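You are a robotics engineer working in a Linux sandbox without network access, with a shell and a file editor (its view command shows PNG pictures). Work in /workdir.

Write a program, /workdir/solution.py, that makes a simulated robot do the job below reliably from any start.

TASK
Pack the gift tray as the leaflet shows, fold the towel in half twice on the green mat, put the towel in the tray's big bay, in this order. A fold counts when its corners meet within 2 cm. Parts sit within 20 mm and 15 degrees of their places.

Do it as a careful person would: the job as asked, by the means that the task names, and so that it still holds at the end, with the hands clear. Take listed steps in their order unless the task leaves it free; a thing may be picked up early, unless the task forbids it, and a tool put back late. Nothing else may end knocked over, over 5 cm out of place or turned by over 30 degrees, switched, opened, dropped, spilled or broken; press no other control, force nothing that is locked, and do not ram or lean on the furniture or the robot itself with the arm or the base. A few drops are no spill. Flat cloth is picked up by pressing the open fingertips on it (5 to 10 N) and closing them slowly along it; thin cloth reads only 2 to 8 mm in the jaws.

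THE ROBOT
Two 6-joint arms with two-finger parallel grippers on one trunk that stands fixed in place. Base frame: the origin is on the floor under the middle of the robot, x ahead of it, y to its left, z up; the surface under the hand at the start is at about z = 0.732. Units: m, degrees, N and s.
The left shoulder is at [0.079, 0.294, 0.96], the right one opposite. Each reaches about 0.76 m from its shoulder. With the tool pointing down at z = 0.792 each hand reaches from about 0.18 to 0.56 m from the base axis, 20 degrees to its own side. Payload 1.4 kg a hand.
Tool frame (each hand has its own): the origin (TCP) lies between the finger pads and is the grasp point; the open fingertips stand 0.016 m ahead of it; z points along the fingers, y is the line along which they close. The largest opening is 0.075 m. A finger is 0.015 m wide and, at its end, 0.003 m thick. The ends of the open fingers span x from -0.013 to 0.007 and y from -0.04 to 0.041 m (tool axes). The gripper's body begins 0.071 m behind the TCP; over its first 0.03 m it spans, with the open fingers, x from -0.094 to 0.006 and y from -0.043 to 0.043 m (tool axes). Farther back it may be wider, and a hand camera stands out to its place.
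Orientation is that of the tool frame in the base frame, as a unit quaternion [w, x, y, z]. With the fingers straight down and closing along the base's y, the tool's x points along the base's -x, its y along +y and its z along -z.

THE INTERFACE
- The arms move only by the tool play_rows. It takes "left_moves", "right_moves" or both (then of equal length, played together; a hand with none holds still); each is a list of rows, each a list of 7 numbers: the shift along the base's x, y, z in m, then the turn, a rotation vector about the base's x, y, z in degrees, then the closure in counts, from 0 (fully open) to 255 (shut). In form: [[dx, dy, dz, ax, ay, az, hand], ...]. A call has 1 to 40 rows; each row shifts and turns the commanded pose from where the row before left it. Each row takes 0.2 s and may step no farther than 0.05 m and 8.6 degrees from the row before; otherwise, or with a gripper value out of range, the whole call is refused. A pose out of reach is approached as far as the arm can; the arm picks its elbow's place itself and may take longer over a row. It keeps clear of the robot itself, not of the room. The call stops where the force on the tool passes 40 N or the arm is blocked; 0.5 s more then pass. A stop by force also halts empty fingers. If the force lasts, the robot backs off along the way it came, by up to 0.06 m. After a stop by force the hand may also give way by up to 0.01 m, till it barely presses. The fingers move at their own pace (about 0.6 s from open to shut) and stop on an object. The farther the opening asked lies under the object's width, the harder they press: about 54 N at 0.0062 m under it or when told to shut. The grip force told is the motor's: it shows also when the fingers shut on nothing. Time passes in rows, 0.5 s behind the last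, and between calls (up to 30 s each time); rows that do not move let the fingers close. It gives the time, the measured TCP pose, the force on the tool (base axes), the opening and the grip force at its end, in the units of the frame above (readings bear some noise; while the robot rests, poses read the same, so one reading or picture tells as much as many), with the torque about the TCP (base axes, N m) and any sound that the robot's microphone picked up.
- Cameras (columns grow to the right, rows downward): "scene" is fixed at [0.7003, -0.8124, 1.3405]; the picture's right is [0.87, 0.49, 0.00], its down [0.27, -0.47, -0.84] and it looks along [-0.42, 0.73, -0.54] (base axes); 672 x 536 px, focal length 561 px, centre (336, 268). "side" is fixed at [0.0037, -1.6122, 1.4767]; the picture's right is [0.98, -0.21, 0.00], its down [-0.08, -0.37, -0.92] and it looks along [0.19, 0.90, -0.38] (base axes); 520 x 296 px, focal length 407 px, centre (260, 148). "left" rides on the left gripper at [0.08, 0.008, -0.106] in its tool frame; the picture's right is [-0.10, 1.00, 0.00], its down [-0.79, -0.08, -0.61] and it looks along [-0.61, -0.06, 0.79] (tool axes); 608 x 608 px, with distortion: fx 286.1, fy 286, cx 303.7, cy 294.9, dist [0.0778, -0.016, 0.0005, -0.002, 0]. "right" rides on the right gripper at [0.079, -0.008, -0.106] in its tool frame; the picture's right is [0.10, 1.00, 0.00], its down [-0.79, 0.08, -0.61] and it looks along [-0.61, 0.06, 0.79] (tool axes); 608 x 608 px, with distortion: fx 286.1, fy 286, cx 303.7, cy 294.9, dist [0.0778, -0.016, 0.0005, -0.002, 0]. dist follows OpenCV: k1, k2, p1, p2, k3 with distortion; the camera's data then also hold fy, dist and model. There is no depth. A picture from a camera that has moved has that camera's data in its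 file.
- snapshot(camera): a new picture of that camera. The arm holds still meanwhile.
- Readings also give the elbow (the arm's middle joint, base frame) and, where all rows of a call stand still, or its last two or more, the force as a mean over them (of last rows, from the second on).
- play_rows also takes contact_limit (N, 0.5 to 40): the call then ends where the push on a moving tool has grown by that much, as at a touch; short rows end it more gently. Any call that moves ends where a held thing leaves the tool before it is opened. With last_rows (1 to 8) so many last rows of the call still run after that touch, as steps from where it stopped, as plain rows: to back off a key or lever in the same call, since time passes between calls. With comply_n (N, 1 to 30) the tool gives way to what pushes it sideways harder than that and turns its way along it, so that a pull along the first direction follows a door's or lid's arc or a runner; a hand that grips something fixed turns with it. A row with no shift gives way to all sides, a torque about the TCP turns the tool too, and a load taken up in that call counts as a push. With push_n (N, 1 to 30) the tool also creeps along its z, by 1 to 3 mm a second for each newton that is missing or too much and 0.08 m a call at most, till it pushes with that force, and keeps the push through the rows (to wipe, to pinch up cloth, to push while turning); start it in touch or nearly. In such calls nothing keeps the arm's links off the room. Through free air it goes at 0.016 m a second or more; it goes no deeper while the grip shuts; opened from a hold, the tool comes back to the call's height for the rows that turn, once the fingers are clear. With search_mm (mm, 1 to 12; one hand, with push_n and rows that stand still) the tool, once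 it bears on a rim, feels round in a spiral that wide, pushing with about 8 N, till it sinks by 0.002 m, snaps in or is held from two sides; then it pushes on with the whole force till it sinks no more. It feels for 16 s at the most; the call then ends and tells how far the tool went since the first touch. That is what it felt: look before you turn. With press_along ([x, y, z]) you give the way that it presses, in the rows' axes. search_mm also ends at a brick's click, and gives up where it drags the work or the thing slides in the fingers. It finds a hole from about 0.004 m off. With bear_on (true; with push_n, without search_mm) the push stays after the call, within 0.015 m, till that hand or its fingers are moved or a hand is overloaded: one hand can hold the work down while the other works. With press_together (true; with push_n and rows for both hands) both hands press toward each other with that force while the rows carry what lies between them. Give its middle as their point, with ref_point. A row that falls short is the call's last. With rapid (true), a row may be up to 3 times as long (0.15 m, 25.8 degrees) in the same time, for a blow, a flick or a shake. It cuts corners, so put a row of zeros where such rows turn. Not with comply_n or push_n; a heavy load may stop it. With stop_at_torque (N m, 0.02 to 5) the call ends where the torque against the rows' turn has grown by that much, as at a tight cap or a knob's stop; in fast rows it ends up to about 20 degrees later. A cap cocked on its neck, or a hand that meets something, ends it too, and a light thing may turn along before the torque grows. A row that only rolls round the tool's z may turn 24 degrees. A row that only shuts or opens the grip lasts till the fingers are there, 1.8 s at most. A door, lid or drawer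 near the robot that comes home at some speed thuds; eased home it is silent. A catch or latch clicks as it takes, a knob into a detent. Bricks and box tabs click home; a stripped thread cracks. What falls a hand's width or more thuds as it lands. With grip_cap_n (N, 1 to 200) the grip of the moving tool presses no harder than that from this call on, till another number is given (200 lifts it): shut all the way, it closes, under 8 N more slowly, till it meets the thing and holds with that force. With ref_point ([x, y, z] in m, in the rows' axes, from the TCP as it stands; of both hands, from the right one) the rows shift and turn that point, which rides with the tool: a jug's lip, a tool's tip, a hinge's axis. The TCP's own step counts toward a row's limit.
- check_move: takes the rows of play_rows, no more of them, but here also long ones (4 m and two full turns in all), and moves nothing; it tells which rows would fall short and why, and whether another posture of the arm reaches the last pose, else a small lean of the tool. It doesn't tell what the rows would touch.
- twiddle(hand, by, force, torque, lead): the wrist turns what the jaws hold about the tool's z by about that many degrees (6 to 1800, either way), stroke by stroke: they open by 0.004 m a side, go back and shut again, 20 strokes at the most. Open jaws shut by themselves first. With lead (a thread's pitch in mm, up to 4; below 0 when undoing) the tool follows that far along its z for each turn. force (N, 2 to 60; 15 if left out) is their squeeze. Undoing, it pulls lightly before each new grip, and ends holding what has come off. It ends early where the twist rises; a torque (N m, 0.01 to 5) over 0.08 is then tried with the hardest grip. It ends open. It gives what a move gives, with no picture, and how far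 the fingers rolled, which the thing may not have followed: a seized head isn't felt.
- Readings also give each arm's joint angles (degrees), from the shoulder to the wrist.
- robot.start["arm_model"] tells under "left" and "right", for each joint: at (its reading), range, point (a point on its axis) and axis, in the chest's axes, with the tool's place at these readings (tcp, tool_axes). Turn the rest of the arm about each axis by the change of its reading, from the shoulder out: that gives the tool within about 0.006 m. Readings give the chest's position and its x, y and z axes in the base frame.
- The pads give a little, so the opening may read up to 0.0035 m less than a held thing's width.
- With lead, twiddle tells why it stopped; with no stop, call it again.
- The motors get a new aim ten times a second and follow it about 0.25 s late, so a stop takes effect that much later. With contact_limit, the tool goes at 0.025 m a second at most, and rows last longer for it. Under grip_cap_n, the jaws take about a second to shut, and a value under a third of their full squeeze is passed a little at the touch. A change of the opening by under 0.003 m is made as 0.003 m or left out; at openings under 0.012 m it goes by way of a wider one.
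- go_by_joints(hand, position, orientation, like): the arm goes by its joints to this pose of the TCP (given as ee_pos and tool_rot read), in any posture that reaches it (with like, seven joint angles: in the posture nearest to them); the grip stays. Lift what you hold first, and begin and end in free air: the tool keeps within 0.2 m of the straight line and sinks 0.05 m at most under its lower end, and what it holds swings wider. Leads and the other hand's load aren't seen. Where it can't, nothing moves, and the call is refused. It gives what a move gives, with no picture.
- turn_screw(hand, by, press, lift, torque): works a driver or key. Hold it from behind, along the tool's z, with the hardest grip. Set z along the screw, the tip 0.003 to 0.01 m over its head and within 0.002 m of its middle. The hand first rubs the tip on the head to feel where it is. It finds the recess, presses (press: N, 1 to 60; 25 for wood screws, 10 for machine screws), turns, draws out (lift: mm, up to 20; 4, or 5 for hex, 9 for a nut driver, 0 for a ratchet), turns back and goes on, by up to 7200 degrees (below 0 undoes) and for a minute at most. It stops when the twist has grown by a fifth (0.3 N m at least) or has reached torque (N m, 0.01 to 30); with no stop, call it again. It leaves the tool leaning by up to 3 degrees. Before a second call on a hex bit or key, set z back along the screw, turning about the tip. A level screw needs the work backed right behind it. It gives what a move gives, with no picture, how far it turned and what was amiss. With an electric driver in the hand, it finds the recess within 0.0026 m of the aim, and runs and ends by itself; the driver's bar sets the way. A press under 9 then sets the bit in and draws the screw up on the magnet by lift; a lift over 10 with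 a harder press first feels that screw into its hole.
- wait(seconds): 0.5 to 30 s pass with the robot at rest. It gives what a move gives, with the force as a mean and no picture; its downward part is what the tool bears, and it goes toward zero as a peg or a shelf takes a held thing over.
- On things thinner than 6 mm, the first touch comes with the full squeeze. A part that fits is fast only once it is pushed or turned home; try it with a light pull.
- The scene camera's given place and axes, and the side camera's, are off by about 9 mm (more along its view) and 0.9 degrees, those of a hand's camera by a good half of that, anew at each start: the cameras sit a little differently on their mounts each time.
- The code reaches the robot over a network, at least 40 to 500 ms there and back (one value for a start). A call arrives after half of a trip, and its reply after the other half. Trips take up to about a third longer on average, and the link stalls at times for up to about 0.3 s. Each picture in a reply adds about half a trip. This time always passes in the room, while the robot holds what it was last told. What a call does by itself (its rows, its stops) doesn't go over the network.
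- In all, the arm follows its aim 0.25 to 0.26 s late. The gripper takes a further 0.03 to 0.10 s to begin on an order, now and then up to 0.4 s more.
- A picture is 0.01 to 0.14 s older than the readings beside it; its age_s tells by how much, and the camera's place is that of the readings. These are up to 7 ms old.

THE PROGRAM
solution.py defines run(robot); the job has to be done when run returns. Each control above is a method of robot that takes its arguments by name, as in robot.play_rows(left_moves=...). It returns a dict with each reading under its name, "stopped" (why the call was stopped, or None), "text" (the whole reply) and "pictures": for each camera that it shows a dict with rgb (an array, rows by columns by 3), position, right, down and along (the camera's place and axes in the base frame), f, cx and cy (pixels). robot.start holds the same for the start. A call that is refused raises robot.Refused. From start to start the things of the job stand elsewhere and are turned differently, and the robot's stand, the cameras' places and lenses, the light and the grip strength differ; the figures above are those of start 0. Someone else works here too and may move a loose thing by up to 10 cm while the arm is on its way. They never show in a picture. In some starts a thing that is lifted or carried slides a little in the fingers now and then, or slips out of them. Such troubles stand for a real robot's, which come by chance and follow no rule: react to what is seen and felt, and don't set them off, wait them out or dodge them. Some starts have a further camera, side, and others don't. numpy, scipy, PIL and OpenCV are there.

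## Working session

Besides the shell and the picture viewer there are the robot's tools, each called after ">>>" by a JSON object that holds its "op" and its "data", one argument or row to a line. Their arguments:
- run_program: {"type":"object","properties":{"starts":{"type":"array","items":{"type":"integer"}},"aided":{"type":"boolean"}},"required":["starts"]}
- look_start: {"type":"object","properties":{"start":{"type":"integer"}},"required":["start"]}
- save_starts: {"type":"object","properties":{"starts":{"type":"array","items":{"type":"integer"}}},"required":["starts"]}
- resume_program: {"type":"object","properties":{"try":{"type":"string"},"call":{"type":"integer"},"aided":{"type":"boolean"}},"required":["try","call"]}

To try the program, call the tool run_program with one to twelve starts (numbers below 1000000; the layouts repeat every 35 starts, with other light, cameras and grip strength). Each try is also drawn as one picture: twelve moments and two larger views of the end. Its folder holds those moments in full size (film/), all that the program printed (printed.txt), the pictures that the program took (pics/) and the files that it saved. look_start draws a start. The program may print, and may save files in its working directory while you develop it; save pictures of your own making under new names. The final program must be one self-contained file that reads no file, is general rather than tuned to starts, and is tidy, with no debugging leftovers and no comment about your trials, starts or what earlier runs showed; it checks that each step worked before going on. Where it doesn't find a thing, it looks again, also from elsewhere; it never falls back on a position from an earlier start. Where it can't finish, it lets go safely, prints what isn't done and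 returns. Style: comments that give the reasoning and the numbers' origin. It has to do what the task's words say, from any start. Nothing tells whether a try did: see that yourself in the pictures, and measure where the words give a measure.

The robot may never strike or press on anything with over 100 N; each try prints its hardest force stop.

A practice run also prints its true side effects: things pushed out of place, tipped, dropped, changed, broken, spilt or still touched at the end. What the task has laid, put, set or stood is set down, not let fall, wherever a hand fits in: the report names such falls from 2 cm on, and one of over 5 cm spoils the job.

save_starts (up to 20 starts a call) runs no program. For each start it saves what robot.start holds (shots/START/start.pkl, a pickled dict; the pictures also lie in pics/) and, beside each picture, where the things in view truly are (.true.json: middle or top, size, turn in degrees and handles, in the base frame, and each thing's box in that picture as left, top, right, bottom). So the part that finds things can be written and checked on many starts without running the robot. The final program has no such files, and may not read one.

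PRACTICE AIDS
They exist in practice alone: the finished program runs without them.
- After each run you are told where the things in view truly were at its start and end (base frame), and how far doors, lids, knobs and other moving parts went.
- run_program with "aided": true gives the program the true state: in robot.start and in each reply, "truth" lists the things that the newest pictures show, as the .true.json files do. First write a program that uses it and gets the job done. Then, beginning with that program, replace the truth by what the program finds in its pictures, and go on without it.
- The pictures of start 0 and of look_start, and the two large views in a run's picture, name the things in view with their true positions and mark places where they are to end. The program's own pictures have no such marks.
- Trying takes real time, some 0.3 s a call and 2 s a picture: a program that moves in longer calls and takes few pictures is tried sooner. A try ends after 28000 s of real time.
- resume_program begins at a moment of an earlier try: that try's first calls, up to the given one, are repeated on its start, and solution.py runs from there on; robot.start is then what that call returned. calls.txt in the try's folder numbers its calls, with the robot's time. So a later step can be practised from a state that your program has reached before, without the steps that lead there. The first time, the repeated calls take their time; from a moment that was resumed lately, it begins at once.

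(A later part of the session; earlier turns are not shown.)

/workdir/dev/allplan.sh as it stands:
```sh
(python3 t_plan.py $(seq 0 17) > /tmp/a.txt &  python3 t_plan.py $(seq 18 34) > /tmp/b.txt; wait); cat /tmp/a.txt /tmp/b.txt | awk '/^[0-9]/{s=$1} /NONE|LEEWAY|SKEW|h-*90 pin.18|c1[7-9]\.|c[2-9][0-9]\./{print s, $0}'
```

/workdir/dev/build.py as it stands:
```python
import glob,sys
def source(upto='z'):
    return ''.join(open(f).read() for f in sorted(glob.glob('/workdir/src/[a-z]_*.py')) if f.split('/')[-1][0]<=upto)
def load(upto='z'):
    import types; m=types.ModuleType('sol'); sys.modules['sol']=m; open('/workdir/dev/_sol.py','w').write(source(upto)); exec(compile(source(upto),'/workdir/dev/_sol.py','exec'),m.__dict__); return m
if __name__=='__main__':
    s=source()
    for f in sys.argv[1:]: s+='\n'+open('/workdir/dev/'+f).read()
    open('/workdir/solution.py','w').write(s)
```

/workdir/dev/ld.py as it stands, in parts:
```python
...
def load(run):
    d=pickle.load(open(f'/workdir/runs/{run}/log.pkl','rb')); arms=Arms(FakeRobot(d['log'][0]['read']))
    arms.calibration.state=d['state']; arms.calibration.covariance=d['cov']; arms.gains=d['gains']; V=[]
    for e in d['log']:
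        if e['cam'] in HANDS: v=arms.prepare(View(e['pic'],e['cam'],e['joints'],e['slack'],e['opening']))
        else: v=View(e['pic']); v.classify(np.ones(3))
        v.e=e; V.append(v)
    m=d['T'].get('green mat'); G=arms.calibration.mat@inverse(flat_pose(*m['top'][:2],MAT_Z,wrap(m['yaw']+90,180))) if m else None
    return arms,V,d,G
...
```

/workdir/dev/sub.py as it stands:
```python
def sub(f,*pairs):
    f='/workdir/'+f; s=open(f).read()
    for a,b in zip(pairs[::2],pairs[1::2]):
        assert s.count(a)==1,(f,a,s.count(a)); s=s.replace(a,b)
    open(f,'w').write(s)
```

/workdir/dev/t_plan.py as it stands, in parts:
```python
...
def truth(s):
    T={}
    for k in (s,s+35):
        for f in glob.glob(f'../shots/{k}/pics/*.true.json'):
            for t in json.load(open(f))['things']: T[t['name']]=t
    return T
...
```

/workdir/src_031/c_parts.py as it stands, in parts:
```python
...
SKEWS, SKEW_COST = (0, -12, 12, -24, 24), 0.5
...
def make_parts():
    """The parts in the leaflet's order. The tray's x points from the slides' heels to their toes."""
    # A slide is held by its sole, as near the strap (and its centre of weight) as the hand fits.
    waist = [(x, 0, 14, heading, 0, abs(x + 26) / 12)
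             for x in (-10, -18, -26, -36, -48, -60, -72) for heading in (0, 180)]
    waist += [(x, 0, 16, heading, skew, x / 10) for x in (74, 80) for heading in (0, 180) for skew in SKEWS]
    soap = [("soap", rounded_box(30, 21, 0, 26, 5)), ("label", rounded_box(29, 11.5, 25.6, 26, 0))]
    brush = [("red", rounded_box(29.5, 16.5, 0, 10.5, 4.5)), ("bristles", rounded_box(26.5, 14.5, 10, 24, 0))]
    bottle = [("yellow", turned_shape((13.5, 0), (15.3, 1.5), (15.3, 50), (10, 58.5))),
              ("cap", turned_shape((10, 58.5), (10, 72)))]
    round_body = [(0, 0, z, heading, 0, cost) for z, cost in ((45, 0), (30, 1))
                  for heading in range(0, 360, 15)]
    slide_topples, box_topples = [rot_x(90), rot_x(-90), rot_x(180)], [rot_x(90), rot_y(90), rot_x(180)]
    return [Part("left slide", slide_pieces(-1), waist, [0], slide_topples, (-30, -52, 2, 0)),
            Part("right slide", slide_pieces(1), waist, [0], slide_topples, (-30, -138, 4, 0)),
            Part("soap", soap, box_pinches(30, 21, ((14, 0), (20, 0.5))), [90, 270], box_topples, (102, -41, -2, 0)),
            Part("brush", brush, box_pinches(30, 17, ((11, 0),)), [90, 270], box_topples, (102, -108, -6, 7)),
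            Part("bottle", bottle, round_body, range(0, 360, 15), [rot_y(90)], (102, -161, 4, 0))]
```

```bash
cd /workdir/dev; python3 - <<'E'
from sub import sub
sub('src/c_parts.py','''    waist += [(x, 0, 16, heading, skew, x / 10) for x in (74, 80) for heading in (0, 180) for skew in SKEWS]
''','')
E
time bash allplan.sh; grep -h TUG /tmp/a.txt /tmp/b.txt | cut -c1-260
```

```text
1    soap: l c26.3 t51 h24 pin(-10,0,20) w53 o73 SKEW ->(0.40,-0.06,-59) r c1.4 t18 h90 pin(0,0,20) w60 o75
9    soap: l c16.2 t36 h-78 pin(0,0,14) w65 o75 SKEW ->(0.40,-0.01,80) r c1.8 t18 h-90 pin(0,0,20) w60 o75
10 10 8s left sl: l c18.5 t-21 h0 pin(-18,0,14) w68 o75 ->(0.40,-0.01,40) r c1.8 t18 h0 pin(-36,0,14) w59 o75
13 13 6s left sl: l c17.8 t45 h180 pin(-36,0,14) w60 o66 ->(0.45,-0.01,80) r c2.2 t18 h0 pin(-36,0,14) w59 o75
14    soap: l c22.2 t45 h24 pin(0,0,14) w58 o75 SKEW ->(0.45,-0.01,-40) r c1.6 t18 h90 pin(0,0,20) w60 o75
19    soap: l c7.2 t24 h90 pin(0,0,14) w60 o75 ->(0.46,0.04,-80) r c2.5 t24 h90 pin(0,0,14) w60 o75 LEEWAY[ 0. -3.  0.]-90
21    soap: TUG left [ 0.044 -0.005  0.008] [-0.027  0.048  0.   ] z[ 0.87 -0.   -0.5 ] 2s l c22.3 t48 h78 pin(0,0,20) w64 o75 SKEW ->(0.49,-0.01,-100) r c3.1 t24 h90 pin(0,0,14) w60 o75 LEEWAY[ 0. -3.  0.]-90
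24    soap: l c26.7 t51 h168 pin(20,0,20) w46 o66 SKEW ->(0.43,0.04,140) r c1.3 t18 h-90 pin(0,0,20) w60 o75
31    brush: l c16.5 t48 h12 pin(0,0,11) w38 o58 SKEW ->(0.45,-0.01,-40) r c1.4 t24 h90 pin(0,0,11) w59 o75
   soap: TUG left [ 0.044 -0.005  0.008] [-0.027  0.048  0.   ] z[ 0.87 -0.   -0.5 ] 2s l c22.3 t48 h78 pin(0,0,20) w64 o75 SKEW ->(0.49,-0.01,-100) r c3.1 t24 h90 pin(0,0,14) w60 o75 LEEWAY[ 0. -3.  0.]-90
   soap: TUG left [0.043 0.002 0.009] [-0.028 -0.048  0.   ] z[ 0.86 -0.14 -0.49] 2s l c16.3 t51 h-90 pin(0,7,20) w60 o75 ->(0.46,-0.01,80) r c2.4 t18 h-90 pin(0,0,20) w60 o75
real	1m55.196s
user	3m23.419s
sys	0m13.764s
```

```bash
cd /workdir/dev; cat > t_mv.py <<'E'
from ld import *
import glob,re
for f in sorted(glob.glob('/workdir/runs/0[123]*_start*/log.pkl')):
    run=f.split('/')[-2]
    if run<'018': continue
    try: d=pickle.load(open(f,'rb'))
    except Exception: continue
    import json
    s=int(run.split('start')[1]); T0={}
    for k in (s%35,s%35+35):
        for g in glob.glob(f'../shots/{k}/pics/*.true.json'):
            for t in json.load(open(g))['things']: T0[t['name']]=t
    seen=set(); my=T0['green mat']['top']
    for e in d['log']:
        for t in e['truth']:
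            n=t['name']
            if n in T0 and n not in seen and 'centre' in t and 'centre' in T0[n] and n!='towel':
                dd=np.subtract(t['centre'],T0[n]['centre'])
                if np.linalg.norm(dd[:2])>.012:
                    seen.add(n)
                    if abs(dd[2])<.003 and np.linalg.norm(dd)<.12: print(run,e['n'],n,T0[n]['centre'][:2],T0[n]['yaw'],'->',t['centre'][:2],t['yaw'],(dd[:2]*1e3).round(),'mat',my[:2])
                elif abs(dd[2])>.01: seen.add(n)
E
python3 t_mv.py
```

```text
018_start0 380 gift tray [0.345, -0.49] -90.0 -> [0.348, -0.478] -90.0 [ 3. 12.] mat [0.345, -0.065]
018_start10 78 blue left-foot slide [0.286, 0.369] -124.0 -> [0.287, 0.357] -124.0 [  1. -12.] mat [0.395, -0.065]
018_start10 170 blue right-foot slide [0.329, 0.203] -86.0 -> [0.34, 0.208] -95.0 [11.  5.] mat [0.395, -0.065]
018_start18 36 blue left-foot slide [0.394, 0.346] 86.0 -> [0.399, 0.376] 83.0 [ 5. 30.] mat [0.445, -0.065]
018_start24 36 blue left-foot slide [0.633, 0.441] -68.0 -> [0.575, 0.473] -65.0 [-58.  32.] mat [0.395, 0.135]
020_start1 143 soap bar [0.708, 0.071] -62.0 -> [0.72, 0.068] -40.0 [12. -3.] mat [0.395, -0.065]
022_start10 47 blue left-foot slide [0.286, 0.369] -124.0 -> [0.307, 0.36] -123.0 [21. -9.] mat [0.395, -0.065]
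022_start13 54 blue left-foot slide [0.348, 0.428] 99.0 -> [0.398, 0.384] 101.0 [ 50. -44.] mat [0.445, -0.015]
022_start34 48 blue left-foot slide [0.303, 0.414] 122.0 -> [0.271, 0.395] 117.0 [-32. -19.] mat [0.345, -0.015]
022_start7 200 nail brush [0.395, 0.442] 90.0 -> [0.451, 0.43] 76.0 [ 56. -12.] mat [0.445, -0.015]
024_start10 36 blue left-foot slide [0.286, 0.369] -124.0 -> [0.313, 0.323] -123.0 [ 27. -46.] mat [0.395, -0.065]
024_start13 43 blue left-foot slide [0.348, 0.428] 99.0 -> [0.377, 0.413] 98.0 [ 29. -15.] mat [0.445, -0.015]
024_start13 184 nail brush [0.561, 0.407] 43.0 -> [0.544, 0.332] 45.0 [-17. -75.] mat [0.445, -0.015]
024_start23 214 nail brush [0.647, 0.365] -54.0 -> [0.693, 0.338] -53.0 [ 46. -27.] mat [0.495, 0.085]
024_start34 45 blue left-foot slide [0.303, 0.414] 122.0 -> [0.316, 0.394] 102.0 [ 13. -20.] mat [0.345, -0.015]
026_start23 36 blue right-foot slide [0.435, 0.35] -92.0 -> [0.5, 0.351] -92.0 [65.  1.] mat [0.495, 0.085]
027_start0 78 blue right-foot slide [0.293, 0.207] -92.0 -> [0.358, 0.212] -90.0 [65.  5.] mat [0.345, -0.065]
027_start12 42 blue right-foot slide [0.324, 0.412] -93.0 -> [0.381, 0.405] -94.0 [57. -7.] mat [0.395, 0.135]
027_start23 36 blue right-foot slide [0.435, 0.35] -92.0 -> [0.463, 0.36] -92.0 [28. 10.] mat [0.495, 0.085]
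031_start10 47 blue left-foot slide [0.286, 0.369] -124.0 -> [0.27, 0.383] -124.0 [-16.  14.] mat [0.395, -0.065]
031_start15 185 nail brush [0.642, 0.278] 24.0 -> [0.613, 0.328] 27.0 [-29.  50.] mat [0.445, -0.015]
031_start23 179 soap bar [0.765, 0.276] 59.0 -> [0.761, 0.234] 87.0 [ -4. -42.] mat [0.495, 0.085]
```

```bash
cd /workdir; sed -n '/^#136 /,/^#168 /p' runs/031_start21/out.txt | cut -c1-200; echo; sed -n '/^#157 /,/^#212 /p' runs/031_start23/out.txt | cut -c1-200
```

```text
#136 snap right idx 39 (1.8)
INSPECTED right slide (475,-571,735|1 t0) err [ 2 -1 -1] yaw 1 truetilt 0 True
CHECKPOINT 136
PLAN NONE soap
TUG soap ('left', array([-0.0275,  0.0476,  0.    ]))
#137 t234.1 (555+4.8) 9  r [0.281, -0.4211, 0.9685] [-28   1 106  68  90  -3] F [-2.9, 1.0, -2.0] w 0.075 0.1  
#138 t239.0 (560+5.1) 22  l [0.7584, 0.1673, 0.8166] [ 17  77  46  -3 104 -80] F [-5.7, 2.8, 2.0] w 0.0 38.6  
#139 snap left idx 40 (2.2)
RECHECK soap True (754,211,730|120 t0) err [-4  1  0] yaw -1 truetilt 0 q0.97 s1.00 
#140 t242.2 (567+3.1) 12  l [0.7585, 0.1639, 0.785] [ 18  82  44  -6 105 -81] F [-3.1, 1.9, 1.0] w 0.0 39.0  
#141 t244.9 (570+3.0) 11  l [0.7601, 0.1636, 0.7651] [ 18  86  41  -9 105 -81] F [-5.2, 2.0, 3.2] w 0.0 38.5  
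#142 t247.3 (573+2.9) 9  l [0.7613, 0.1628, 0.7641] [ 18  87  39  -8 105 -81] F [-1.6, 0.9, 1.5] w 0.0 38.7  
#143 t249.7 (576+2.6) 9  l [0.761, 0.1633, 0.7639] [ 18  87  40  -9 105 -81] F [5.3, -1.5, 0.8] w 0.0 38.1  
LOSE soap [0.754 0.211 0.743]
#144 t253.0 (579+3.7) 14  l [0.7518, 0.1675, 0.8158] [ 18  76  48  -2 105 -81] F [4.4, -0.8, -1.6] w 0.0 38.6  
#145 t258.1 (583+5.2) 21  l [0.6023, 0.2471, 0.9457] [ 6 48 47 56 93  5] F [-1.8, 0.6, -1.7] w 0.075 0.0  
#146 snap left idx 41 (1.6)
EXAMINED soap True [0.753 0.212 0.743]
SEARCHED soap (753,213,730|118 t0) err [0 2 0] yaw 0 truetilt 0 4s
PLAN NONE soap
TUG soap ('left', array([-0.0275,  0.0476,  0.    ]))
#147 t269.6 (596+9.6) 21  l [0.7561, 0.1686, 0.8214] [ 17  75  49  -4 104 -80] F [-4.0, 1.9, 0.7] w 0.0 38.1  
#148 snap left idx 42 (2.3)
RECHECK soap True (750,213,730|117 t0) err [-4  2  0] yaw -0 truetilt 0 q0.97 s1.00 
#149 t272.7 (608+3.4) 12  l [0.7534, 0.1662, 0.7862] [ 18  80  48  -8 104 -81] F [-3.9, 0.6, 1.2] w 0.0 38.0  
#150 t274.9 (612+2.0) 8  l [0.7535, 0.1658, 0.7849] [ 18  80  48  -8 105 -81] F [-2.5, 1.0, 2.0] w 0.0 37.9  
#151 t277.7 (614+3.5) 11  l [0.7568, 0.1642, 0.7641] [ 18  85  44 -10 105 -81] F [-4.7, 1.8, 2.5] w 0.0 38.4  
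#152 t280.0 (617+2.7) 9  l [0.7567, 0.1641, 0.7637] [ 18  85  44 -11 105 -81] F [-0.4, 0.9, 1.8] w 0.0 37.3  
#153 t282.4 (620+2.8) 9  l [0.7565, 0.1645, 0.7634] [ 18  85  44 -11 105 -81] F [2.7, -0.3, 1.7] w 0.0 37.5  
LOSE soap [0.75  0.213 0.743]
#154 t285.8 (623+3.3) 14  l [0.7457, 0.1698, 0.8162] [ 18  74  52  -2 105 -81] F [3.4, -1.5, -1.2] w 0.0 37.5  
#155 t290.9 (626+4.9) 21  l [0.6032, 0.2463, 0.9465] [ 6 47 48 55 93  5] F [2.4, 0.3, 0.0] w 0.0748 0.2  
#156 snap left idx 43 (1.7)
EXAMINED soap True [0.748 0.215 0.743]
SEARCHED soap (748,215,730|114 t0) err [0 1 0] yaw 1 truetilt 0 4s
PLAN soap left c30.1 tilt51 pin [ 0.  0. 20.] hd-114 w68 o75 goal (498,-12,736|80 t0) 0.5s
#157 t298.0 (637+6.5) 12  l [0.7387, 0.213, 0.8511] [ 8 71 36 21 96  6] F [-5.0, 1.9, 0.7] w 0.0748 0.0  
#158 snap left idx 44 (1.6)
RECHECK soap True (747,215,730|113 t0) err [-2  1  0] yaw -0 truetilt 0 q0.98 s0.98 
#159 t301.8 (645+2.5) 15  l [0.7401, 0.2105, 0.7934] [ 9 75 41 11 96  5] F [-5.8, 1.5, 0.6] w 0.0748 0.1  
#160 snap left idx 45 (1.5)
RECHECK soap True (746,215,730|113 t0) err [-2  1  0] yaw -0 truetilt 0 q0.98 s1.00 
#161 t304.7 (649+1.9) 11  l [0.7404, 0.2096, 0.7666] [ 9 79 40  9 96  5] F [0.5, -0.7, 1.2] w 0.0748 0.0  
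#162 t306.9 (651+1.3) 8  l [0.7376, 0.2102, 0.7586] [ 9 79 41  8 96  5] F [3.4, -1.1, -0.3] w 0.0748 0.2  
#163 t309.1 (653+1.2) 8  l [0.7371, 0.2096, 0.758] [ 9 79 41  8 96  5] F [1.0, 0.4, -0.2] w 0.0748 0.2  
#164 t310.2 (654+1.1) 3  l [0.7379, 0.2096, 0.761] [ 9 79 41  9 95  5] F [-14.8, 2.3, 1.9] w 0.0616 28.9  
#165 t311.2 (655+0.8) 2  l [0.7378, 0.2088, 0.7615] [ 9 79 41  8 95  5] F [3.7, -1.3, -0.8] w 0.0603 44.0  
#166 t313.9 (656+2.8) 11  l [0.7333, 0.2102, 0.7887] [ 9 75 41 13 95  5] F [4.4, -1.3, -1.9] w 0.0603 44.4  
#167 snap left idx 46 (1.3)
INHAND soap (742,216,760|89 t1) err [-15   0   4] yaw -6 truetilt 1 q0.59 s0.87 w 0.0603
#168 t316.8 (660+2.6) 8  l [0.7329, 0.2117, 0.7884] [ 8 75 41 13 95  5] F [-1.5, 0.1, -1.0] w 0.0603 44.5  

#157 snap right idx 44 (1.8)
INSPECTED right slide (467,-476,735|0 t0) err [ 1 -1 -1] yaw 0 truetilt 0 True
CHECKPOINT 157
PLAN NONE soap
TUG soap ('left', array([-0.0275, -0.0476,  0.    ]))
#158 t260.4 (616+4.0) 8  r [0.284, -0.4192, 0.9697] [-27   1 105  69  90  -2] F [1.9, 0.4, 1.1] w 0.0749 0.1  
#159 t265.2 (620+4.9) 21  l [0.7701, 0.3136, 0.8188] [-8 77 45 -3 75 65] F [-5.3, -1.4, 1.8] w 0.0 40.1  
#160 snap left idx 45 (1.8)
RECHECK soap True (756,276,730|59 t0) err [-4  0  0] yaw 0 truetilt 0 q0.88 s1.00 
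#161 t268.3 (626+2.6) 12  l [0.7692, 0.3162, 0.7885] [-8 81 45 -8 74 66] F [2.3, 2.0, -0.4] w 0.0 39.8  
#162 t270.5 (629+2.0) 8  l [0.762, 0.3164, 0.7735] [-8 81 47 -9 74 66] F [2.5, 0.2, -1.2] w 0.0 40.5  
LOSE soap [0.756 0.276 0.743]
#163 t272.7 (631+2.2) 8  l [0.7645, 0.315, 0.848] [-8 72 49 -2 74 66] F [5.6, 1.2, -0.9] w 0.0 40.1  
#164 t274.2 (634+1.4) 3  r [0.2795, -0.4209, 0.9705] [-28   0 106  69  90  -3] F [1.7, -0.2, 0.6] w 0.0749 0.1  
#165 t277.6 (635+3.1) 14  l [0.6061, 0.3509, 0.9542] [-6 46 50 53 87 -8] F [5.3, 0.1, -0.5] w 0.0749 0.1  
#166 snap left idx 46 (1.5)
EXAMINED soap True [0.761 0.276 0.743]
SEARCHED soap (761,276,730|60 t0) err [1 1 0] yaw 1 truetilt 0 3s
PLAN NONE soap
TUG soap ('left', array([-0.0275, -0.0476,  0.    ]))
#167 t286.6 (644+6.6) 19  l [0.767, 0.3141, 0.8229] [-8 75 47 -4 74 65] F [-3.7, -0.9, 0.3] w 0.0 38.3  
#168 snap left idx 47 (1.4)
RECHECK soap True (757,277,730|58 t0) err [-3  2  0] yaw -1 truetilt 0 q0.92 s1.00 
#169 t289.8 (652+2.0) 12  l [0.7681, 0.3161, 0.7843] [-8 81 44 -8 74 66] F [-1.5, -0.4, 1.4] w 0.0 38.7  
#170 t292.1 (654+1.5) 8  l [0.7644, 0.316, 0.7764] [-8 81 46 -8 75 66] F [3.3, 0.4, -0.2] w 0.0 38.8  
#171 t294.4 (656+1.4) 9  l [0.7664, 0.3165, 0.7854] [-8 80 46 -8 75 66] F [-0.2, 0.8, -1.0] w 0.0 38.0  
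#172 t297.2 (657+1.6) 11  l [0.7699, 0.3177, 0.7673] [-8 85 42 -9 75 66] F [-5.3, -0.1, 1.3] w 0.0 38.5  
#173 t299.6 (659+2.1) 9  l [0.7691, 0.3192, 0.7646] [ -8  85  42 -10  74  66] F [2.8, -0.4, -0.3] w 0.0 38.8  
#174 t301.8 (661+2.0) 8  l [0.7678, 0.3182, 0.7593] [ -8  85  42 -10  75  66] F [0.8, 0.6, 0.7] w 0.0 39.0  
#175 t303.4 (663+1.7) 5  l [0.7678, 0.3182, 0.7592] [ -8  85  42 -10  75  66] F [1.2, 0.1, 1.1] w 0.0 38.8  
#176 t306.7 (664+3.7) 14  l [0.7385, 0.2719, 0.7486] [ -4  77  63 -21  79  68] F [4.5, 1.6, -1.8] w 0.0 38.6  
LOSE soap [0.73  0.229 0.743]
#177 t309.3 (668+2.8) 10  l [0.7379, 0.2708, 0.8428] [ -4  63  67 -12  78  68] F [3.5, 0.9, -0.6] w 0.0 38.7  
#178 t314.0 (671+4.5) 19  l [0.602, 0.2197, 0.9518] [ 9 47 47 55 94  5] F [0.0, 0.1, -0.6] w 0.0749 0.0  
#179 snap left idx 48 (1.3)
EXAMINED soap True [0.757 0.234 0.743]
SEARCHED soap (757,234,730|86 t0) err [1 0 0] yaw -1 truetilt 0 3s
PLAN soap left c23.8 tilt48 pin [ 0. 14. 20.] hd-90 w60 o75 goal (461,34,736|100 t0) 0.5s
#180 t320.2 (680+5.5) 12  l [0.7361, 0.2351, 0.8512] [ 6 71 35 23 91 -3] F [-0.3, 0.0, 1.1] w 0.0749 0.0  
#181 snap left idx 49 (1.5)
RECHECK soap True (757,234,730|87 t0) err [0 0 0] yaw -0 truetilt 0 q0.96 s1.00 
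#182 t323.8 (687+2.4) 14  l [0.7425, 0.2346, 0.7963] [ 6 78 33 19 92 -3] F [-6.7, 0.0, 1.6] w 0.0749 0.1  
#183 t325.9 (690+1.4) 8  l [0.7459, 0.2349, 0.7991] [ 6 80 29 20 92 -2] F [-5.9, 0.0, 1.1] w 0.0749 0.1  
#184 t328.1 (691+1.4) 8  l [0.7385, 0.2366, 0.7847] [ 6 79 33 19 92 -2] F [6.7, -0.9, -0.8] w 0.0749 0.1  
LOSE soap [0.757 0.234 0.743]
FAILED approach soap
#185 t331.3 (692+2.1) 13  l [0.7338, 0.2364, 0.8495] [ 6 71 34 25 92 -2] F [-3.7, 0.3, -0.8] w 0.0749 0.1  
#186 t333.8 (695+2.2) 8  l [0.6079, 0.3467, 0.9543] [-5 46 48 53 87 -8] F [2.3, -0.5, 0.5] w 0.0749 0.1  
#187 snap left idx 50 (1.3)
EXAMINED soap True [0.757 0.234 0.743]
SEARCHED soap (757,234,730|88 t0) err [1 0 0] yaw 0 truetilt 0 3s
PLAN NONE soap
TUG soap ('left', array([-0.0476, -0.0275,  0.    ]))
#188 t343.6 (704+6.1) 19  l [0.7747, 0.2767, 0.8203] [-4 77 45 -4 78 68] F [-4.7, 0.2, 1.1] w 0.0 44.0  
#189 snap left idx 51 (1.5)
RECHECK soap True (754,234,730|87 t0) err [-3  0  0] yaw -0 truetilt 0 q0.96 s0.94 
#190 t346.7 (712+2.4) 12  l [0.7756, 0.2732, 0.7875] [-4 82 42 -7 78 68] F [-3.1, -0.3, 1.7] w 0.0 43.3  
#191 t348.9 (714+2.1) 8  l [0.7761, 0.2713, 0.7857] [-4 82 42 -7 78 68] F [-5.1, 0.3, 0.4] w 0.0 43.6  
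#192 t351.7 (716+2.9) 11  l [0.7752, 0.2723, 0.7571] [-4 87 39 -8 78 68] F [-5.4, -0.5, 1.4] w 0.0 43.7  
#193 t353.2 (719+1.6) 5  l [0.7752, 0.2723, 0.7571] [-4 87 39 -8 78 68] F [-5.4, 0.4, 1.5] w 0.0 44.0  
#194 t356.6 (721+4.4) 14  l [0.7277, 0.2486, 0.7506] [ -1  74  69 -25  81  69] F [3.3, 0.7, -1.2] w 0.0 43.7  
LOSE soap [0.706 0.207 0.743]
#195 t359.2 (725+3.0) 10  l [0.7265, 0.2466, 0.8436] [ -1  60  73 -15  81  69] F [2.2, -0.1, -1.0] w 0.0 43.8  
#196 t364.3 (728+5.4) 21  l [0.6391, 0.2252, 0.9001] [  6  59  37  52  82 -16] F [-3.9, 1.1, -1.1] w 0.0745 0.0  
#197 snap left idx 52 (1.6)
EXAMINED soap True [0.747 0.212 0.743]
SEARCHED soap (748,212,730|96 t0) err [1 0 0] yaw 2 truetilt 0 3s
PLAN soap left c31.6 tilt48 pin [ 0. 14. 20.] hd-102 w64 o70 goal (461,34,736|100 t0) 0.6s
#198 t370.5 (739+4.7) 11  l [0.7339, 0.2111, 0.8498] [ 8 72 34 24 91 -3] F [-1.7, 1.0, 0.8] w 0.0706 0.0  
#199 snap left idx 53 (1.2)
RECHECK soap True (747,212,730|94 t0) err [0 0 0] yaw 0 truetilt 0 q0.96 s1.00 
#200 t374.1 (745+2.9) 14  l [0.7329, 0.211, 0.7944] [ 8 75 40 15 90 -4] F [-5.3, 0.4, 1.2] w 0.0706 0.0  
#201 t376.2 (748+2.0) 8  l [0.731, 0.211, 0.79] [ 8 75 41 15 90 -4] F [3.3, -0.4, -0.8] w 0.0706 0.0  
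#202 t378.4 (750+2.4) 8  l [0.7327, 0.211, 0.7947] [ 8 74 40 15 89 -4] F [5.5, -1.4, -1.7] w 0.0706 0.0  
#203 snap left idx 54 (1.2)
RECHECK soap True (749,212,730|96 t0) err [2 0 0] yaw 2 truetilt 0 q0.98 s1.00 
#204 t381.4 (753+3.1) 11  l [0.7353, 0.2125, 0.7733] [ 8 78 39 13 91 -3] F [-5.9, 0.3, 0.5] w 0.0706 0.1  
#205 t383.6 (757+2.3) 8  l [0.7369, 0.2119, 0.7674] [ 8 79 38 12 91 -3] F [-5.8, 0.2, 0.9] w 0.0706 0.0  
#206 t385.8 (759+2.7) 8  l [0.7358, 0.2121, 0.7645] [ 8 79 38 12 91 -3] F [-1.9, 0.6, 0.9] w 0.0706 0.0  
#207 t387.2 (762+1.9) 3  l [0.7349, 0.2117, 0.7643] [ 8 79 38 13 91 -2] F [-5.4, 1.2, 0.4] w 0.0608 25.4  
#208 t388.4 (763+1.8) 2  l [0.7349, 0.2119, 0.7644] [ 8 79 38 13 91 -2] F [-4.9, 1.0, 0.3] w 0.0605 53.4  
#209 t391.1 (765+4.1) 11  l [0.7311, 0.2119, 0.7916] [ 8 76 37 18 91 -2] F [5.4, 0.0, -2.0] w 0.0605 53.3  
#210 snap left idx 55 (1.2)
INHAND soap (743,208,756|84 t2) err [-1 -4  0] yaw -6 truetilt 1 q0.45 s0.96 w 0.0605
#211 t394.0 (771+3.5) 8  l [0.7302, 0.2113, 0.791] [ 8 76 38 18 91 -2] F [5.9, -0.4, -1.7] w 0.0605 53.2  
#212 t399.2 (775+6.6) 23  l [0.4442, 0.0244, 0.8114] [ 45  36 108   2 128  40] F [0.6, 0.3, -1.5] w 0.0605 53.4  
```

```bash
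cd /workdir; cat dev/sm.py dev/e12.py; for r in 028 029 030 031; do python3 dev/sm.py $r | cut -c1-250; done
```

```text
import sys,glob
for d in sorted(sum((glob.glob('/workdir/runs/%s_*'%r) for r in sys.argv[1:]),[])):
    L=open(d+'/out.txt').read().split('\n')
    print(d[14:],*[l for l in L if l.startswith(('F1','F2','FS'))],'|',sum('PINCH FAILED' in l for l in L),'pf',sum('LEFT BEH' in l for l in L),'lb',[l.split()[2] for l in L if l.startswith('PINCH 4')],*[l for l in L if l.startswith('RSS')][-1:])
def mm(arms,p): return (carry(inverse(arms.calibration.mat),p)*1e3).round(1).tolist()
def tcorners(tap,arms,label='',snap=False):
    if snap and 'towel' in tap.T: tap.snapshot('scene')
    if 'towel' not in tap.T: return np.zeros((4,3))
    t=tap.T['towel']; G=gauge(arms,tap.T); c=carry(G,np.array(t.get('own_corners') or t['corners']))
    L=carry(inverse(arms.calibration.mat),c)*1e3; d=lambda i,j:(L[i]-L[j])[:2].round().astype(int).tolist()
    out('TOWEL',label,L.round().astype(int).tolist(),'c1-c0',d(1,0),'c2-c3',d(2,3),'c2-c0',d(2,0),'c3-c0',d(3,0))
    return L
def flat_spread(L): return round(max(np.linalg.norm((a-b)[:2]) for a in L for b in L))
def _meas(T,a,r,t):
    f=inverse(T.arms.calibration.mat)@T.frame; out('MEASURED',T.layers,(f[:2,3]*1e3).round(),round(yaw_of(f),1),[mm(T.arms,c)[:2] for c in T.corners.values()]); tcorners(T.arms.robot,T.arms,'m%d'%T.layers)
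    T.arms.robot.log[-1].update(towel=(T.layers,T.frame,T.half))
spy(Towel,'measure',_meas)
def _pinch(T,a,r,t):
    out('PINCH' if r else '!PINCH FAILED',T.layers,[T.arms.opening[h] for h in a[2]],r and {h:round(p*1e3,1) for h,p in r.items()},'corners',[mm(T.arms,T.corner(a[0],al))[:2] for al in a[1].values()])
spy(Towel,'pinch',_pinch)
spy(Towel,'left_behind',lambda T,a,r,t:r and out('!LEFT BEHIND'))
def _pose(T,a,r,t,n):
    R=(r[0] if isinstance(r,tuple) else r); out(n,a[0] if isinstance(a[0],str) else '',mm(T.arms,carry(R,(0,0,.016))),'z',R[:3,2].round(2),'y',R[:3,1].round(2),r[1] if isinstance(r,tuple) else '')
for _n in ('pinch_pose','landing_pose','hanging_pose'): spy(Towel,_n,lambda T,a,r,t,_n=_n:_pose(T,a,r,t,_n))
_look=Scene.look
def _tl(s,h):
    v=_look(s,h)
    if getattr(s,'tw',0) and s.arms.opening[h]<.015: tcorners(s.arms.robot,s.arms,'held'); out('  tip',mm(s.arms,carry(v.tool,(0,0,.016))))
    return v
Scene.look=_tl
_grip=Arms.grip
def _tg(s,hands,opening,rows=1,**o):
    rel=rows==4 and opening>.04 and 'towel' in s.robot.T and getattr(s,'tw',0)
    if rel:
        for h in hands: s.picture(h)
        tcorners(s.robot,s,'landed'); out('  LANDED',{h:mm(s,carry(s.tool(h),(0,0,.016))) for h in hands})
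    return _grip(s,hands,opening,rows,**o)
Arms.grip=_tg
def variant(options):
    import os,random; v=random.Random(os.urandom(8)).choice(options); out('VARIANT',v); print('V',v,end=' '); return v
def towel_part(tap,sc):
    arms=sc.arms; sc.tw=arms.tw=1; T=Towel(sc); T.measure(); checkpoint(tap,T)
    T.fold(FAR,{'right':RIGHT,'left':LEFT},range(0,50,5),.055,{'right':.012*RIGHT,'left':.003*RIGHT}); checkpoint(tap,T); L=tcorners(tap,arms); print('F1',(L[1]-L[0])[:2].round(),(L[2]-L[3])[:2].round(),end=' ')
    T.fold(LEFT,{'left':NEAR},[0],.08,{'left':.001*RIGHT}); checkpoint(tap,T); L=tcorners(tap,arms); print('F2',(L[1:]-L[0])[:,:2].round().astype(int).tolist(),flat_spread(L),end=' ')
    globals()['PEEL']=variant((0.,.05,.09)); T.stow(); sc.look_at(carry(arms.calibration.tray,(0,.09,0)),.28,steep=True); L=tcorners(tap,arms,'stowed'); print('S',(L[1:]-L[0])[:,:2].round().astype(int).tolist(),flat_spread(L))
    for h in HANDS: sc.go(h,PARKED[h])
def experiment(tap,arms):
    sc=Scene(arms); sc.explore(); towel_part(tap,sc)
028_start5 | 0 pf 0 lb ['[0.0084]']
029_start18 | 0 pf 0 lb ['[0.0083]']
030_start0 F1 [-5. -8.] [-15. -12.] F2 [[-4, -7], [-4, -16], [6, -4]] 16 | 0 pf 0 lb []
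030_start1 | 0 pf 0 lb []
030_start11 F1 [-9. -5.] [-1. -9.] F2 [[-10, -2], [-10, -5], [-7, 1]] 11 | 2 pf 0 lb []
030_start12 F1 [-2. -8.] [  7. -12.] F2 [[-2, -6], [-6, -4], [-3, -5]] 7 | 0 pf 0 lb []
030_start18 | 0 pf 0 lb []
030_start19 | 0 pf 0 lb []
030_start2 | 0 pf 0 lb []
030_start26 F1 [-8. -8.] [ -1. -11.] F2 [[-9, -7], [-9, -6], [-5, -7]] 11 | 1 pf 0 lb []
030_start3 F1 [-5. -7.] [ -7. -12.] F2 [[-5, -5], [-12, -7], [-4, 2]] 14 | 0 pf 0 lb []
030_start5 F1 [ 1. -9.] [ -4. -13.] F2 [[2, -7], [-3, -5], [3, -7]] 8 | 1 pf 0 lb []
030_start6 | 0 pf 0 lb []
030_start7 | 0 pf 0 lb []
031_start10 | 0 pf 0 lb [] RSS 388
031_start14 F1 [ 3. -7.] [  1. -12.] F2 [[2, -4], [4, -1], [4, 1]] 5 FS [[11, 6], [7, 11], [2, 3]] 13 | 0 pf 0 lb ['[0.0118]'] RSS 542
031_start15 F1 [-2. -4.] [-16. -11.] F2 [[-2, -3], [2, -9], [20, 0]] 22 FS [[8, 0], [11, 6], [5, 18]] 19 | 0 pf 0 lb ['[0.0113]'] RSS 865
031_start16 F1 [-8. -7.] [ -7. -13.] F2 [[-8, -4], [-10, -12], [-12, -3]] 16 FS [[2, -6], [8, -10], [-8, -16]] 18 | 1 pf 0 lb ['[0.0108]'] RSS 666
031_start17 F1 [ 0. -6.] [  0. -10.] F2 [[0, -4], [3, -8], [8, -2]] 9 FS [[7, 2], [12, 5], [4, -2]] 13 | 0 pf 0 lb ['[0.0112]'] RSS 769
031_start19 F1 [ 6. -5.] [-1. -8.] F2 [[5, -4], [8, -9], [10, -3]] 12 FS [[9, 7], [14, 11], [5, 5]] 18 | 0 pf 0 lb ['[0.0109]'] RSS 628
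031_start20 F1 [ 1. -6.] [ -2. -12.] F2 [[1, -4], [1, -4], [6, -4]] 7 FS [[10, 5], [11, 5], [4, 2]] 12 | 0 pf 0 lb ['[0.012]'] RSS 712
031_start21 | 0 pf 0 lb [] RSS 395
031_start23 F1 [-0. -1.] [-10.  -6.] F2 [[-1, 2], [7, -4], [13, 8]] 15 FS [[3, -1], [11, 9], [-1, 11]] 14 | 0 pf 0 lb ['[0.0113]'] RSS 579
```

```bash
cd /workdir; for r in 031_start15 031_start23 030_start0 030_start12 031_start14; do echo == $r; awk '/^MEASURED 1/{p=1} p&&!/^#/{print} /^F1/{exit}' runs/$r/out.txt | cut -c1-230; done; awk '/^MEASURED 1/{p=1} p{print} /^F1/{exit}' runs/031_start15/out.txt | grep '^#' | cut -c1-260
```

```text
== 031_start15
MEASURED 1 [-0.  0.] 2.0 [[-126.4, -202.2], [-143.7, 180.9], [138.2, -186.0], [120.9, 196.6]]
TOWEL m1 [[-125, -202, 3], [137, -186, 4], [119, 196, 3], [-143, 180, 3]] c1-c0 [262, 16] c2-c3 [262, 16] c2-c0 [244, 398] c3-c0 [-18, 382]
pinch_pose right [130.3, -152.4, 4.2] z [-0.03  0.54 -0.84] y [-0.99  0.08  0.09] 10
landing_pose right [-121.1, -169.1, 10.7] z [ 0.23  0.19 -0.96] y [-0.95 -0.17 -0.26] 
pinch_pose left [115.3, 163.6, 3.7] z [-0.09 -0.34 -0.93] y [ 1.   0.  -0.1] 0
landing_pose left [-135.6, 148.2, 10.7] z [ 0.26 -0.13 -0.96] y [0.96 0.07 0.26] 
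PINCH 1 [0.0022, 0.0032] {'right': np.float64(33.2), 'left': np.float64(32.5)} corners [[138.3, -186.1], [121.1, 196.6]]
MEASURED 2 [-65.  -4.] 4.0 [[-119.7, -208.8], [-145.3, 171.4], [10.3, -190.1], [-11.0, 192.8]]
TOWEL m2 [[-117, -201, 3], [-119, -205, 12], [-144, 170, 12], [-128, 181, 3]] c1-c0 [-2, -4] c2-c3 [-16, -11] c2-c0 [-27, 371] c3-c0 [-11, 382]
TOWEL  [[-117, -201, 3], [-119, -205, 12], [-144, 170, 12], [-128, 181, 3]] c1-c0 [-2, -4] c2-c3 [-16, -11] c2-c0 [-27, 371] c3-c0 [-11, 382]
F1 [-2. -4.] [-16. -11.]
== 031_start23
MEASURED 1 [-1.  1.] 2.1 [[-126.1, -201.8], [-143.5, 181.8], [139.9, -184.7], [120.6, 197.3]]
TOWEL m1 [[-125, -202, 3], [137, -186, 4], [119, 196, 3], [-143, 180, 3]] c1-c0 [262, 16] c2-c3 [262, 16] c2-c0 [244, 398] c3-c0 [-18, 382]
pinch_pose right [132.8, -149.1, 4.7] z [ 0.23  0.66 -0.72] y [-0.91  0.4   0.07] 30
landing_pose right [-121.8, -169.1, 10.7] z [ 0.15  0.25 -0.96] y [-0.84 -0.48 -0.26] 
pinch_pose left [116.4, 162.3, 4.6] z [ 0.15 -0.63 -0.76] y [ 0.95  0.31 -0.08] 20
landing_pose left [-136.3, 149.2, 10.7] z [ 0.21 -0.21 -0.96] y [ 0.93 -0.26  0.26] 
PINCH 1 [0.0023, 0.0027] {'right': np.float64(36.7), 'left': np.float64(36.8)} corners [[139.7, -186.3], [121.4, 195.8]]
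MEASURED 2 [-61.  -5.] 1.9 [[-114.5, -199.6], [-130.2, 178.1], [15.2, -186.2], [1.3, 195.6]]
TOWEL m2 [[-113, -197, 3], [-113, -198, 14], [-129, 176, 10], [-119, 182, 3]] c1-c0 [0, -1] c2-c3 [-10, -6] c2-c0 [-16, 373] c3-c0 [-6, 379]
TOWEL  [[-113, -197, 3], [-113, -198, 14], [-129, 176, 10], [-119, 182, 3]] c1-c0 [0, -1] c2-c3 [-10, -6] c2-c0 [-16, 373] c3-c0 [-6, 379]
F1 [-0. -1.] [-10.  -6.]
== 030_start0
MEASURED 1 [ 1. -0.] 2.1 [[-126.0, -202.2], [-143.5, 181.5], [138.1, -186.5], [120.4, 196.4]]
TOWEL m1 [[-125, -202, 3], [137, -186, 4], [119, 196, 3], [-143, 180, 3]] c1-c0 [262, 16] c2-c3 [262, 16] c2-c0 [244, 398] c3-c0 [-18, 382]
pinch_pose right [129.6, -153.8, 3.1] z [-0.11  0.14 -0.98] y [-0.99 -0.04  0.1 ] 0
landing_pose right [-120.2, -168.9, 10.7] z [-0.18  0.13 -0.98] y [-0.98 -0.05  0.17] 
pinch_pose left [114.9, 163.2, 3.1] z [-0.1  -0.14 -0.98] y [ 0.99  0.01 -0.1 ] 0
landing_pose left [-135.3, 148.8, 10.7] z [-0.57 -0.13 -0.81] y [ 0.82 -0.06 -0.57] 
PINCH 1 [0.0022, 0.0031] {'right': np.float64(31.9), 'left': np.float64(33.5)} corners [[138.2, -186.2], [120.3, 196.7]]
MEASURED 2 [-64.  -6.] 4.1 [[-115.8, -208.2], [-137.9, 170.1], [11.7, -190.1], [-8.2, 193.0]]
TOWEL m2 [[-110, -198, 3], [-115, -206, 13], [-137, 169, 8], [-122, 181, 3]] c1-c0 [-5, -8] c2-c3 [-15, -12] c2-c0 [-27, 367] c3-c0 [-12, 379]
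TOWEL  [[-110, -198, 3], [-115, -206, 13], [-137, 169, 8], [-122, 181, 3]] c1-c0 [-5, -8] c2-c3 [-15, -12] c2-c0 [-27, 367] c3-c0 [-12, 379]
F1 [-5. -8.] [-15. -12.]
== 030_start12
MEASURED 1 [-1.  0.] 1.9 [[-127.1, -202.7], [-143.4, 180.8], [139.0, -186.2], [121.1, 196.4]]
TOWEL m1 [[-125, -202, 3], [137, -186, 4], [119, 196, 3], [-143, 180, 3]] c1-c0 [262, 16] c2-c3 [262, 16] c2-c0 [244, 398] c3-c0 [-18, 382]
pinch_pose right [129.7, -154.0, 4.2] z [-0.12  0.52 -0.84] y [-0.99 -0.09  0.09] 0
landing_pose right [-121.2, -169.5, 10.7] z [ 0.25  0.14 -0.96] y [-0.97 -0.   -0.26] 
pinch_pose left [116.4, 163.2, 3.1] z [-0.1  -0.14 -0.98] y [ 0.99  0.02 -0.1 ] 0
landing_pose left [-135.3, 148.0, 10.7] z [ 0.18 -0.13 -0.98] y [0.98 0.06 0.17] 
PINCH 1 [0.0022, 0.0027] {'right': np.float64(32.0), 'left': np.float64(31.9)} corners [[138.5, -186.7], [120.6, 195.9]]
MEASURED 2 [-71.  -5.] 1.8 [[-122.8, -208.7], [-134.0, 178.7], [7.4, -192.7], [-13.4, 190.5]]
TOWEL m2 [[-118, -202, 3], [-120, -210, 11], [-128, 168, 9], [-135, 180, 3]] c1-c0 [-2, -8] c2-c3 [7, -12] c2-c0 [-10, 370] c3-c0 [-17, 382]
TOWEL  [[-118, -202, 3], [-120, -210, 11], [-128, 168, 9], [-135, 180, 3]] c1-c0 [-2, -8] c2-c3 [7, -12] c2-c0 [-10, 370] c3-c0 [-17, 382]
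F1 [-2. -8.] [  7. -12.]
== 031_start14
MEASURED 1 [1. 1.] 2.0 [[-127.5, -202.0], [-143.8, 180.7], [138.1, -185.8], [120.8, 196.9]]
TOWEL m1 [[-125, -202, 3], [137, -186, 4], [119, 196, 3], [-143, 180, 3]] c1-c0 [262, 16] c2-c3 [262, 16] c2-c0 [244, 398] c3-c0 [-18, 382]
pinch_pose right [129.8, -152.1, 4.2] z [-0.03  0.54 -0.84] y [-0.99  0.09  0.09] 10
landing_pose right [-122.1, -168.9, 10.7] z [ 0.23  0.18 -0.96] y [-0.95 -0.16 -0.26] 
pinch_pose left [115.5, 163.4, 4.2] z [-0.04 -0.54 -0.84] y [ 0.99  0.06 -0.09] 5
landing_pose left [-135.9, 148.0, 10.7] z [ 0.25 -0.15 -0.96] y [ 0.97 -0.02  0.26] 
PINCH 1 [0.0023, 0.0064] {'right': np.float64(34.0), 'left': np.float64(32.9)} corners [[138.7, -185.0], [120.9, 197.6]]
MEASURED 2 [-69.  -9.] 2.1 [[-119.3, -210.2], [-136.3, 178.5], [8.2, -193.1], [-12.6, 188.9]]
TOWEL m2 [[-120, -203, 3], [-117, -210, 13], [-135, 167, 10], [-136, 179, 3]] c1-c0 [3, -7] c2-c3 [1, -12] c2-c0 [-15, 370] c3-c0 [-16, 382]
TOWEL  [[-120, -203, 3], [-117, -210, 13], [-135, 167, 10], [-136, 179, 3]] c1-c0 [3, -7] c2-c3 [1, -12] c2-c0 [-15, 370] c3-c0 [-16, 382]
F1 [ 3. -7.] [  1. -12.]
#306 t584.3 (1053+4.4) 20  l [0.2902, 0.3088, 0.9682] [ -2  -3 110  69  90  -3] F [5.8, -1.2, 3.0] w 0.0748 0.0  
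#307 t589.6 (1057+3.6) 23  r [0.5771, -0.1785, 0.8088] [  7  70  35  70  56 -73] F [-4.9, -1.6, 0.4] w 0.0751 0.0  
#308 snap right idx 85 (1.3)
#309 t594.9 (1062+4.9) 21  l [0.5604, 0.1506, 0.8009] [ 14  70  36  72  68 -76] F [-6.2, 1.4, -1.0] w 0.0748 0.0  
#310 snap left idx 86 (1.8)
#311 t596.6 (1069+1.5) 2  l [0.5657, 0.1488, 0.8112] [ 14  70  34  73  68 -76] F [-5.6, 1.6, -0.8] w 0.0316 0.0 r [0.5768, -0.1779, 0.808] [  7  72  32  72  56 -74] F [-5.8, 0.0, -0.3] w 0.0321 0.0  
#312 t599.5 (1071+3.4) 11  l [0.5608, 0.1474, 0.7615] [ 14  72  41  64  68 -76] F [5.4, -0.9, 0.5] w 0.0316 0.1 r [0.5749, -0.1777, 0.7635] [  7  72  42  62  56 -74] F [2.3, 0.2, 1.3] w 0.0321 0.0  
#313 t601.9 (1074+2.0) 8  l [0.5668, 0.1442, 0.7702] [ 15  71  39  65  68 -77] F [-5.0, 1.3, 0.0] w 0.0316 0.1 r [0.5728, -0.1773, 0.7602] [  7  72  42  61  56 -74] F [2.6, -0.1, -0.5] w 0.0321 0.0  
#314 t604.4 (1076+5.6) 9  l [0.5642, 0.1455, 0.7579] [ 15  72  41  63  68 -77] F [-4.5, 0.1, 0.8] w 0.0316 0.1 r [0.5738, -0.1771, 0.7562] [  7  73  42  61  56 -74] F [-3.2, 1.1, 0.5] w 0.0321 0.0  
#315 t606.1 (1082+3.8) 5 {'push_n': 7, 'press_along': [0, 0, -1]} l [0.5655, 0.1452, 0.7542] [ 15  72  41  63  68 -77] F [9.7, -1.9, 3.1] w 0.0316 0.0 r [0.5743, -0.1771, 0.7529] [  7  73  42  61  56 -74] F [2.1, -0.1, 3.9] w 0.0321 0.4  
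#316 t609.4 (1085+9.9) 8  l [0.5602, 0.1447, 0.7565] [ 15  72  40  64  68 -77] F [1.4, -0.2, 0.3] w 0.0038 39.2 r [0.5757, -0.1747, 0.756] [  7  73  42  61  55 -74] F [-0.1, -0.4, -0.4] w 0.0059 0.5 stopped in row 6 (left hand): the held thing left the tool; t
#317 t613.3 (1095+12.3) 3 {'push_n': 7, 'press_along': [0, 0, -1]} l [0.561, 0.1449, 0.7533] [ 15  73  40  64  67 -76] F [1.4, 0.8, 6.4] w 0.0032 58.7 r [0.5771, -0.1744, 0.7533] [  7  73  42  60  55 -74] F [2.8, -1.6, 8.9] w 0.0022 59.0  
#318 t616.0 (1108+6.1) 10  l [0.5605, 0.1452, 0.756] [ 14  72  41  64  67 -76] F [3.4, -1.2, 2.1] w 0.0032 58.7 r [0.5764, -0.1743, 0.755] [  7  73  42  60  54 -74] F [4.8, -1.1, 2.2] w 0.0022 59.2  
#319 t618.5 (1114+5.2) 9  l [0.5599, 0.1457, 0.7708] [ 14  71  39  67  67 -77] F [-2.0, 0.0, -1.0] w 0.0032 58.7 r [0.5746, -0.1757, 0.7639] [  7  72  41  62  55 -74] F [4.6, -0.7, -0.7] w 0.0022 58.8  
#320 t622.3 (1119+11.8) 15  l [0.3769, 0.1288, 0.822] [ 31  19 120  24  83 -59] F [1.6, -0.9, -0.5] w 0.0032 58.9 r [0.3932, -0.1816, 0.819] [ 19  18 123  25  74 -73] F [5.4, 1.1, -1.9] w 0.0022 58.7  
#321 snap right idx 87 (2.2)
#322 snap left idx 88 (3.0)
#323 t625.9 (1136+12.2) 11  l [0.32, 0.1131, 0.7708] [ 44  20 138   1  94 -46] F [0.6, 0.3, 1.5] w 0.0032 58.7 r [0.3277, -0.1917, 0.7628] [ 28  16 147  -2  85 -71] F [0.9, 0.9, 1.5] w 0.0022 58.6  
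#324 t627.3 (1148+6.2) 3  l [0.3167, 0.1138, 0.766] [ 44  21 138   0  94 -46] F [1.2, -0.7, 1.4] w 0.0032 59.2 r [0.3252, -0.1934, 0.7598] [ 27  16 147  -2  85 -71] F [-0.1, 2.0, 1.1] w 0.0022 59.4  
#325 t628.6 (1154+6.2) 3  l [0.3175, 0.115, 0.7656] [ 44  21 138   0  94 -46] F [-0.7, -1.6, 1.5] w 0.0032 59.0 r [0.3245, -0.194, 0.7595] [ 27  16 147  -2  85 -71] F [-0.4, 1.6, -0.4] w 0.0022 58.4  
#326 t631.3 (1161+9.8) 4  l [0.3157, 0.1211, 0.7641] [ 44  21 138   1  95 -46] F [-0.3, 0.2, 0.8] w 0.0446 0.0 r [0.3205, -0.201, 0.758] [ 27  16 147   0  86 -72] F [0.0, 0.0, 0.4] w 0.0443 0.0  
#327 t633.4 (1170+7.2) 7  r [0.3204, -0.2014, 0.8254] [ 27   2 142  20  86 -72] F [-0.3, 0.2, -3.9] w 0.0443 0.0  
#328 t635.6 (1177+4.8) 7  l [0.313, 0.1247, 0.8318] [ 43   8 133  19  95 -46] F [-0.6, 0.2, -0.1] w 0.0446 0.0  
#329 t640.6 (1183+5.8) 20  r [0.2816, -0.4197, 0.9694] [-28   1 106  69  90  -3] F [2.0, -0.7, 1.5] w 0.0751 0.0  
#330 t643.0 (1188+2.6) 8  l [0.3373, 0.0447, 0.8895] [ 54  30  90  62 102 -68] F [-0.1, 2.1, -1.0] w 0.0745 0.1  
#331 snap left idx 89 (1.7)
#332 t648.3 (1193+5.5) 20  l [0.2926, 0.3087, 0.9707] [ -2  -3 109  70  90  -2] F [0.8, -0.6, -0.5] w 0.0745 0.0  
#333 t653.1 (1199+5.4) 20  r [0.358, -0.0836, 0.8884] [ 46  36  81  71 100 -51] F [0.9, 0.0, -0.5] w 0.0751 0.0  
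#334 snap right idx 90 (1.5)
```

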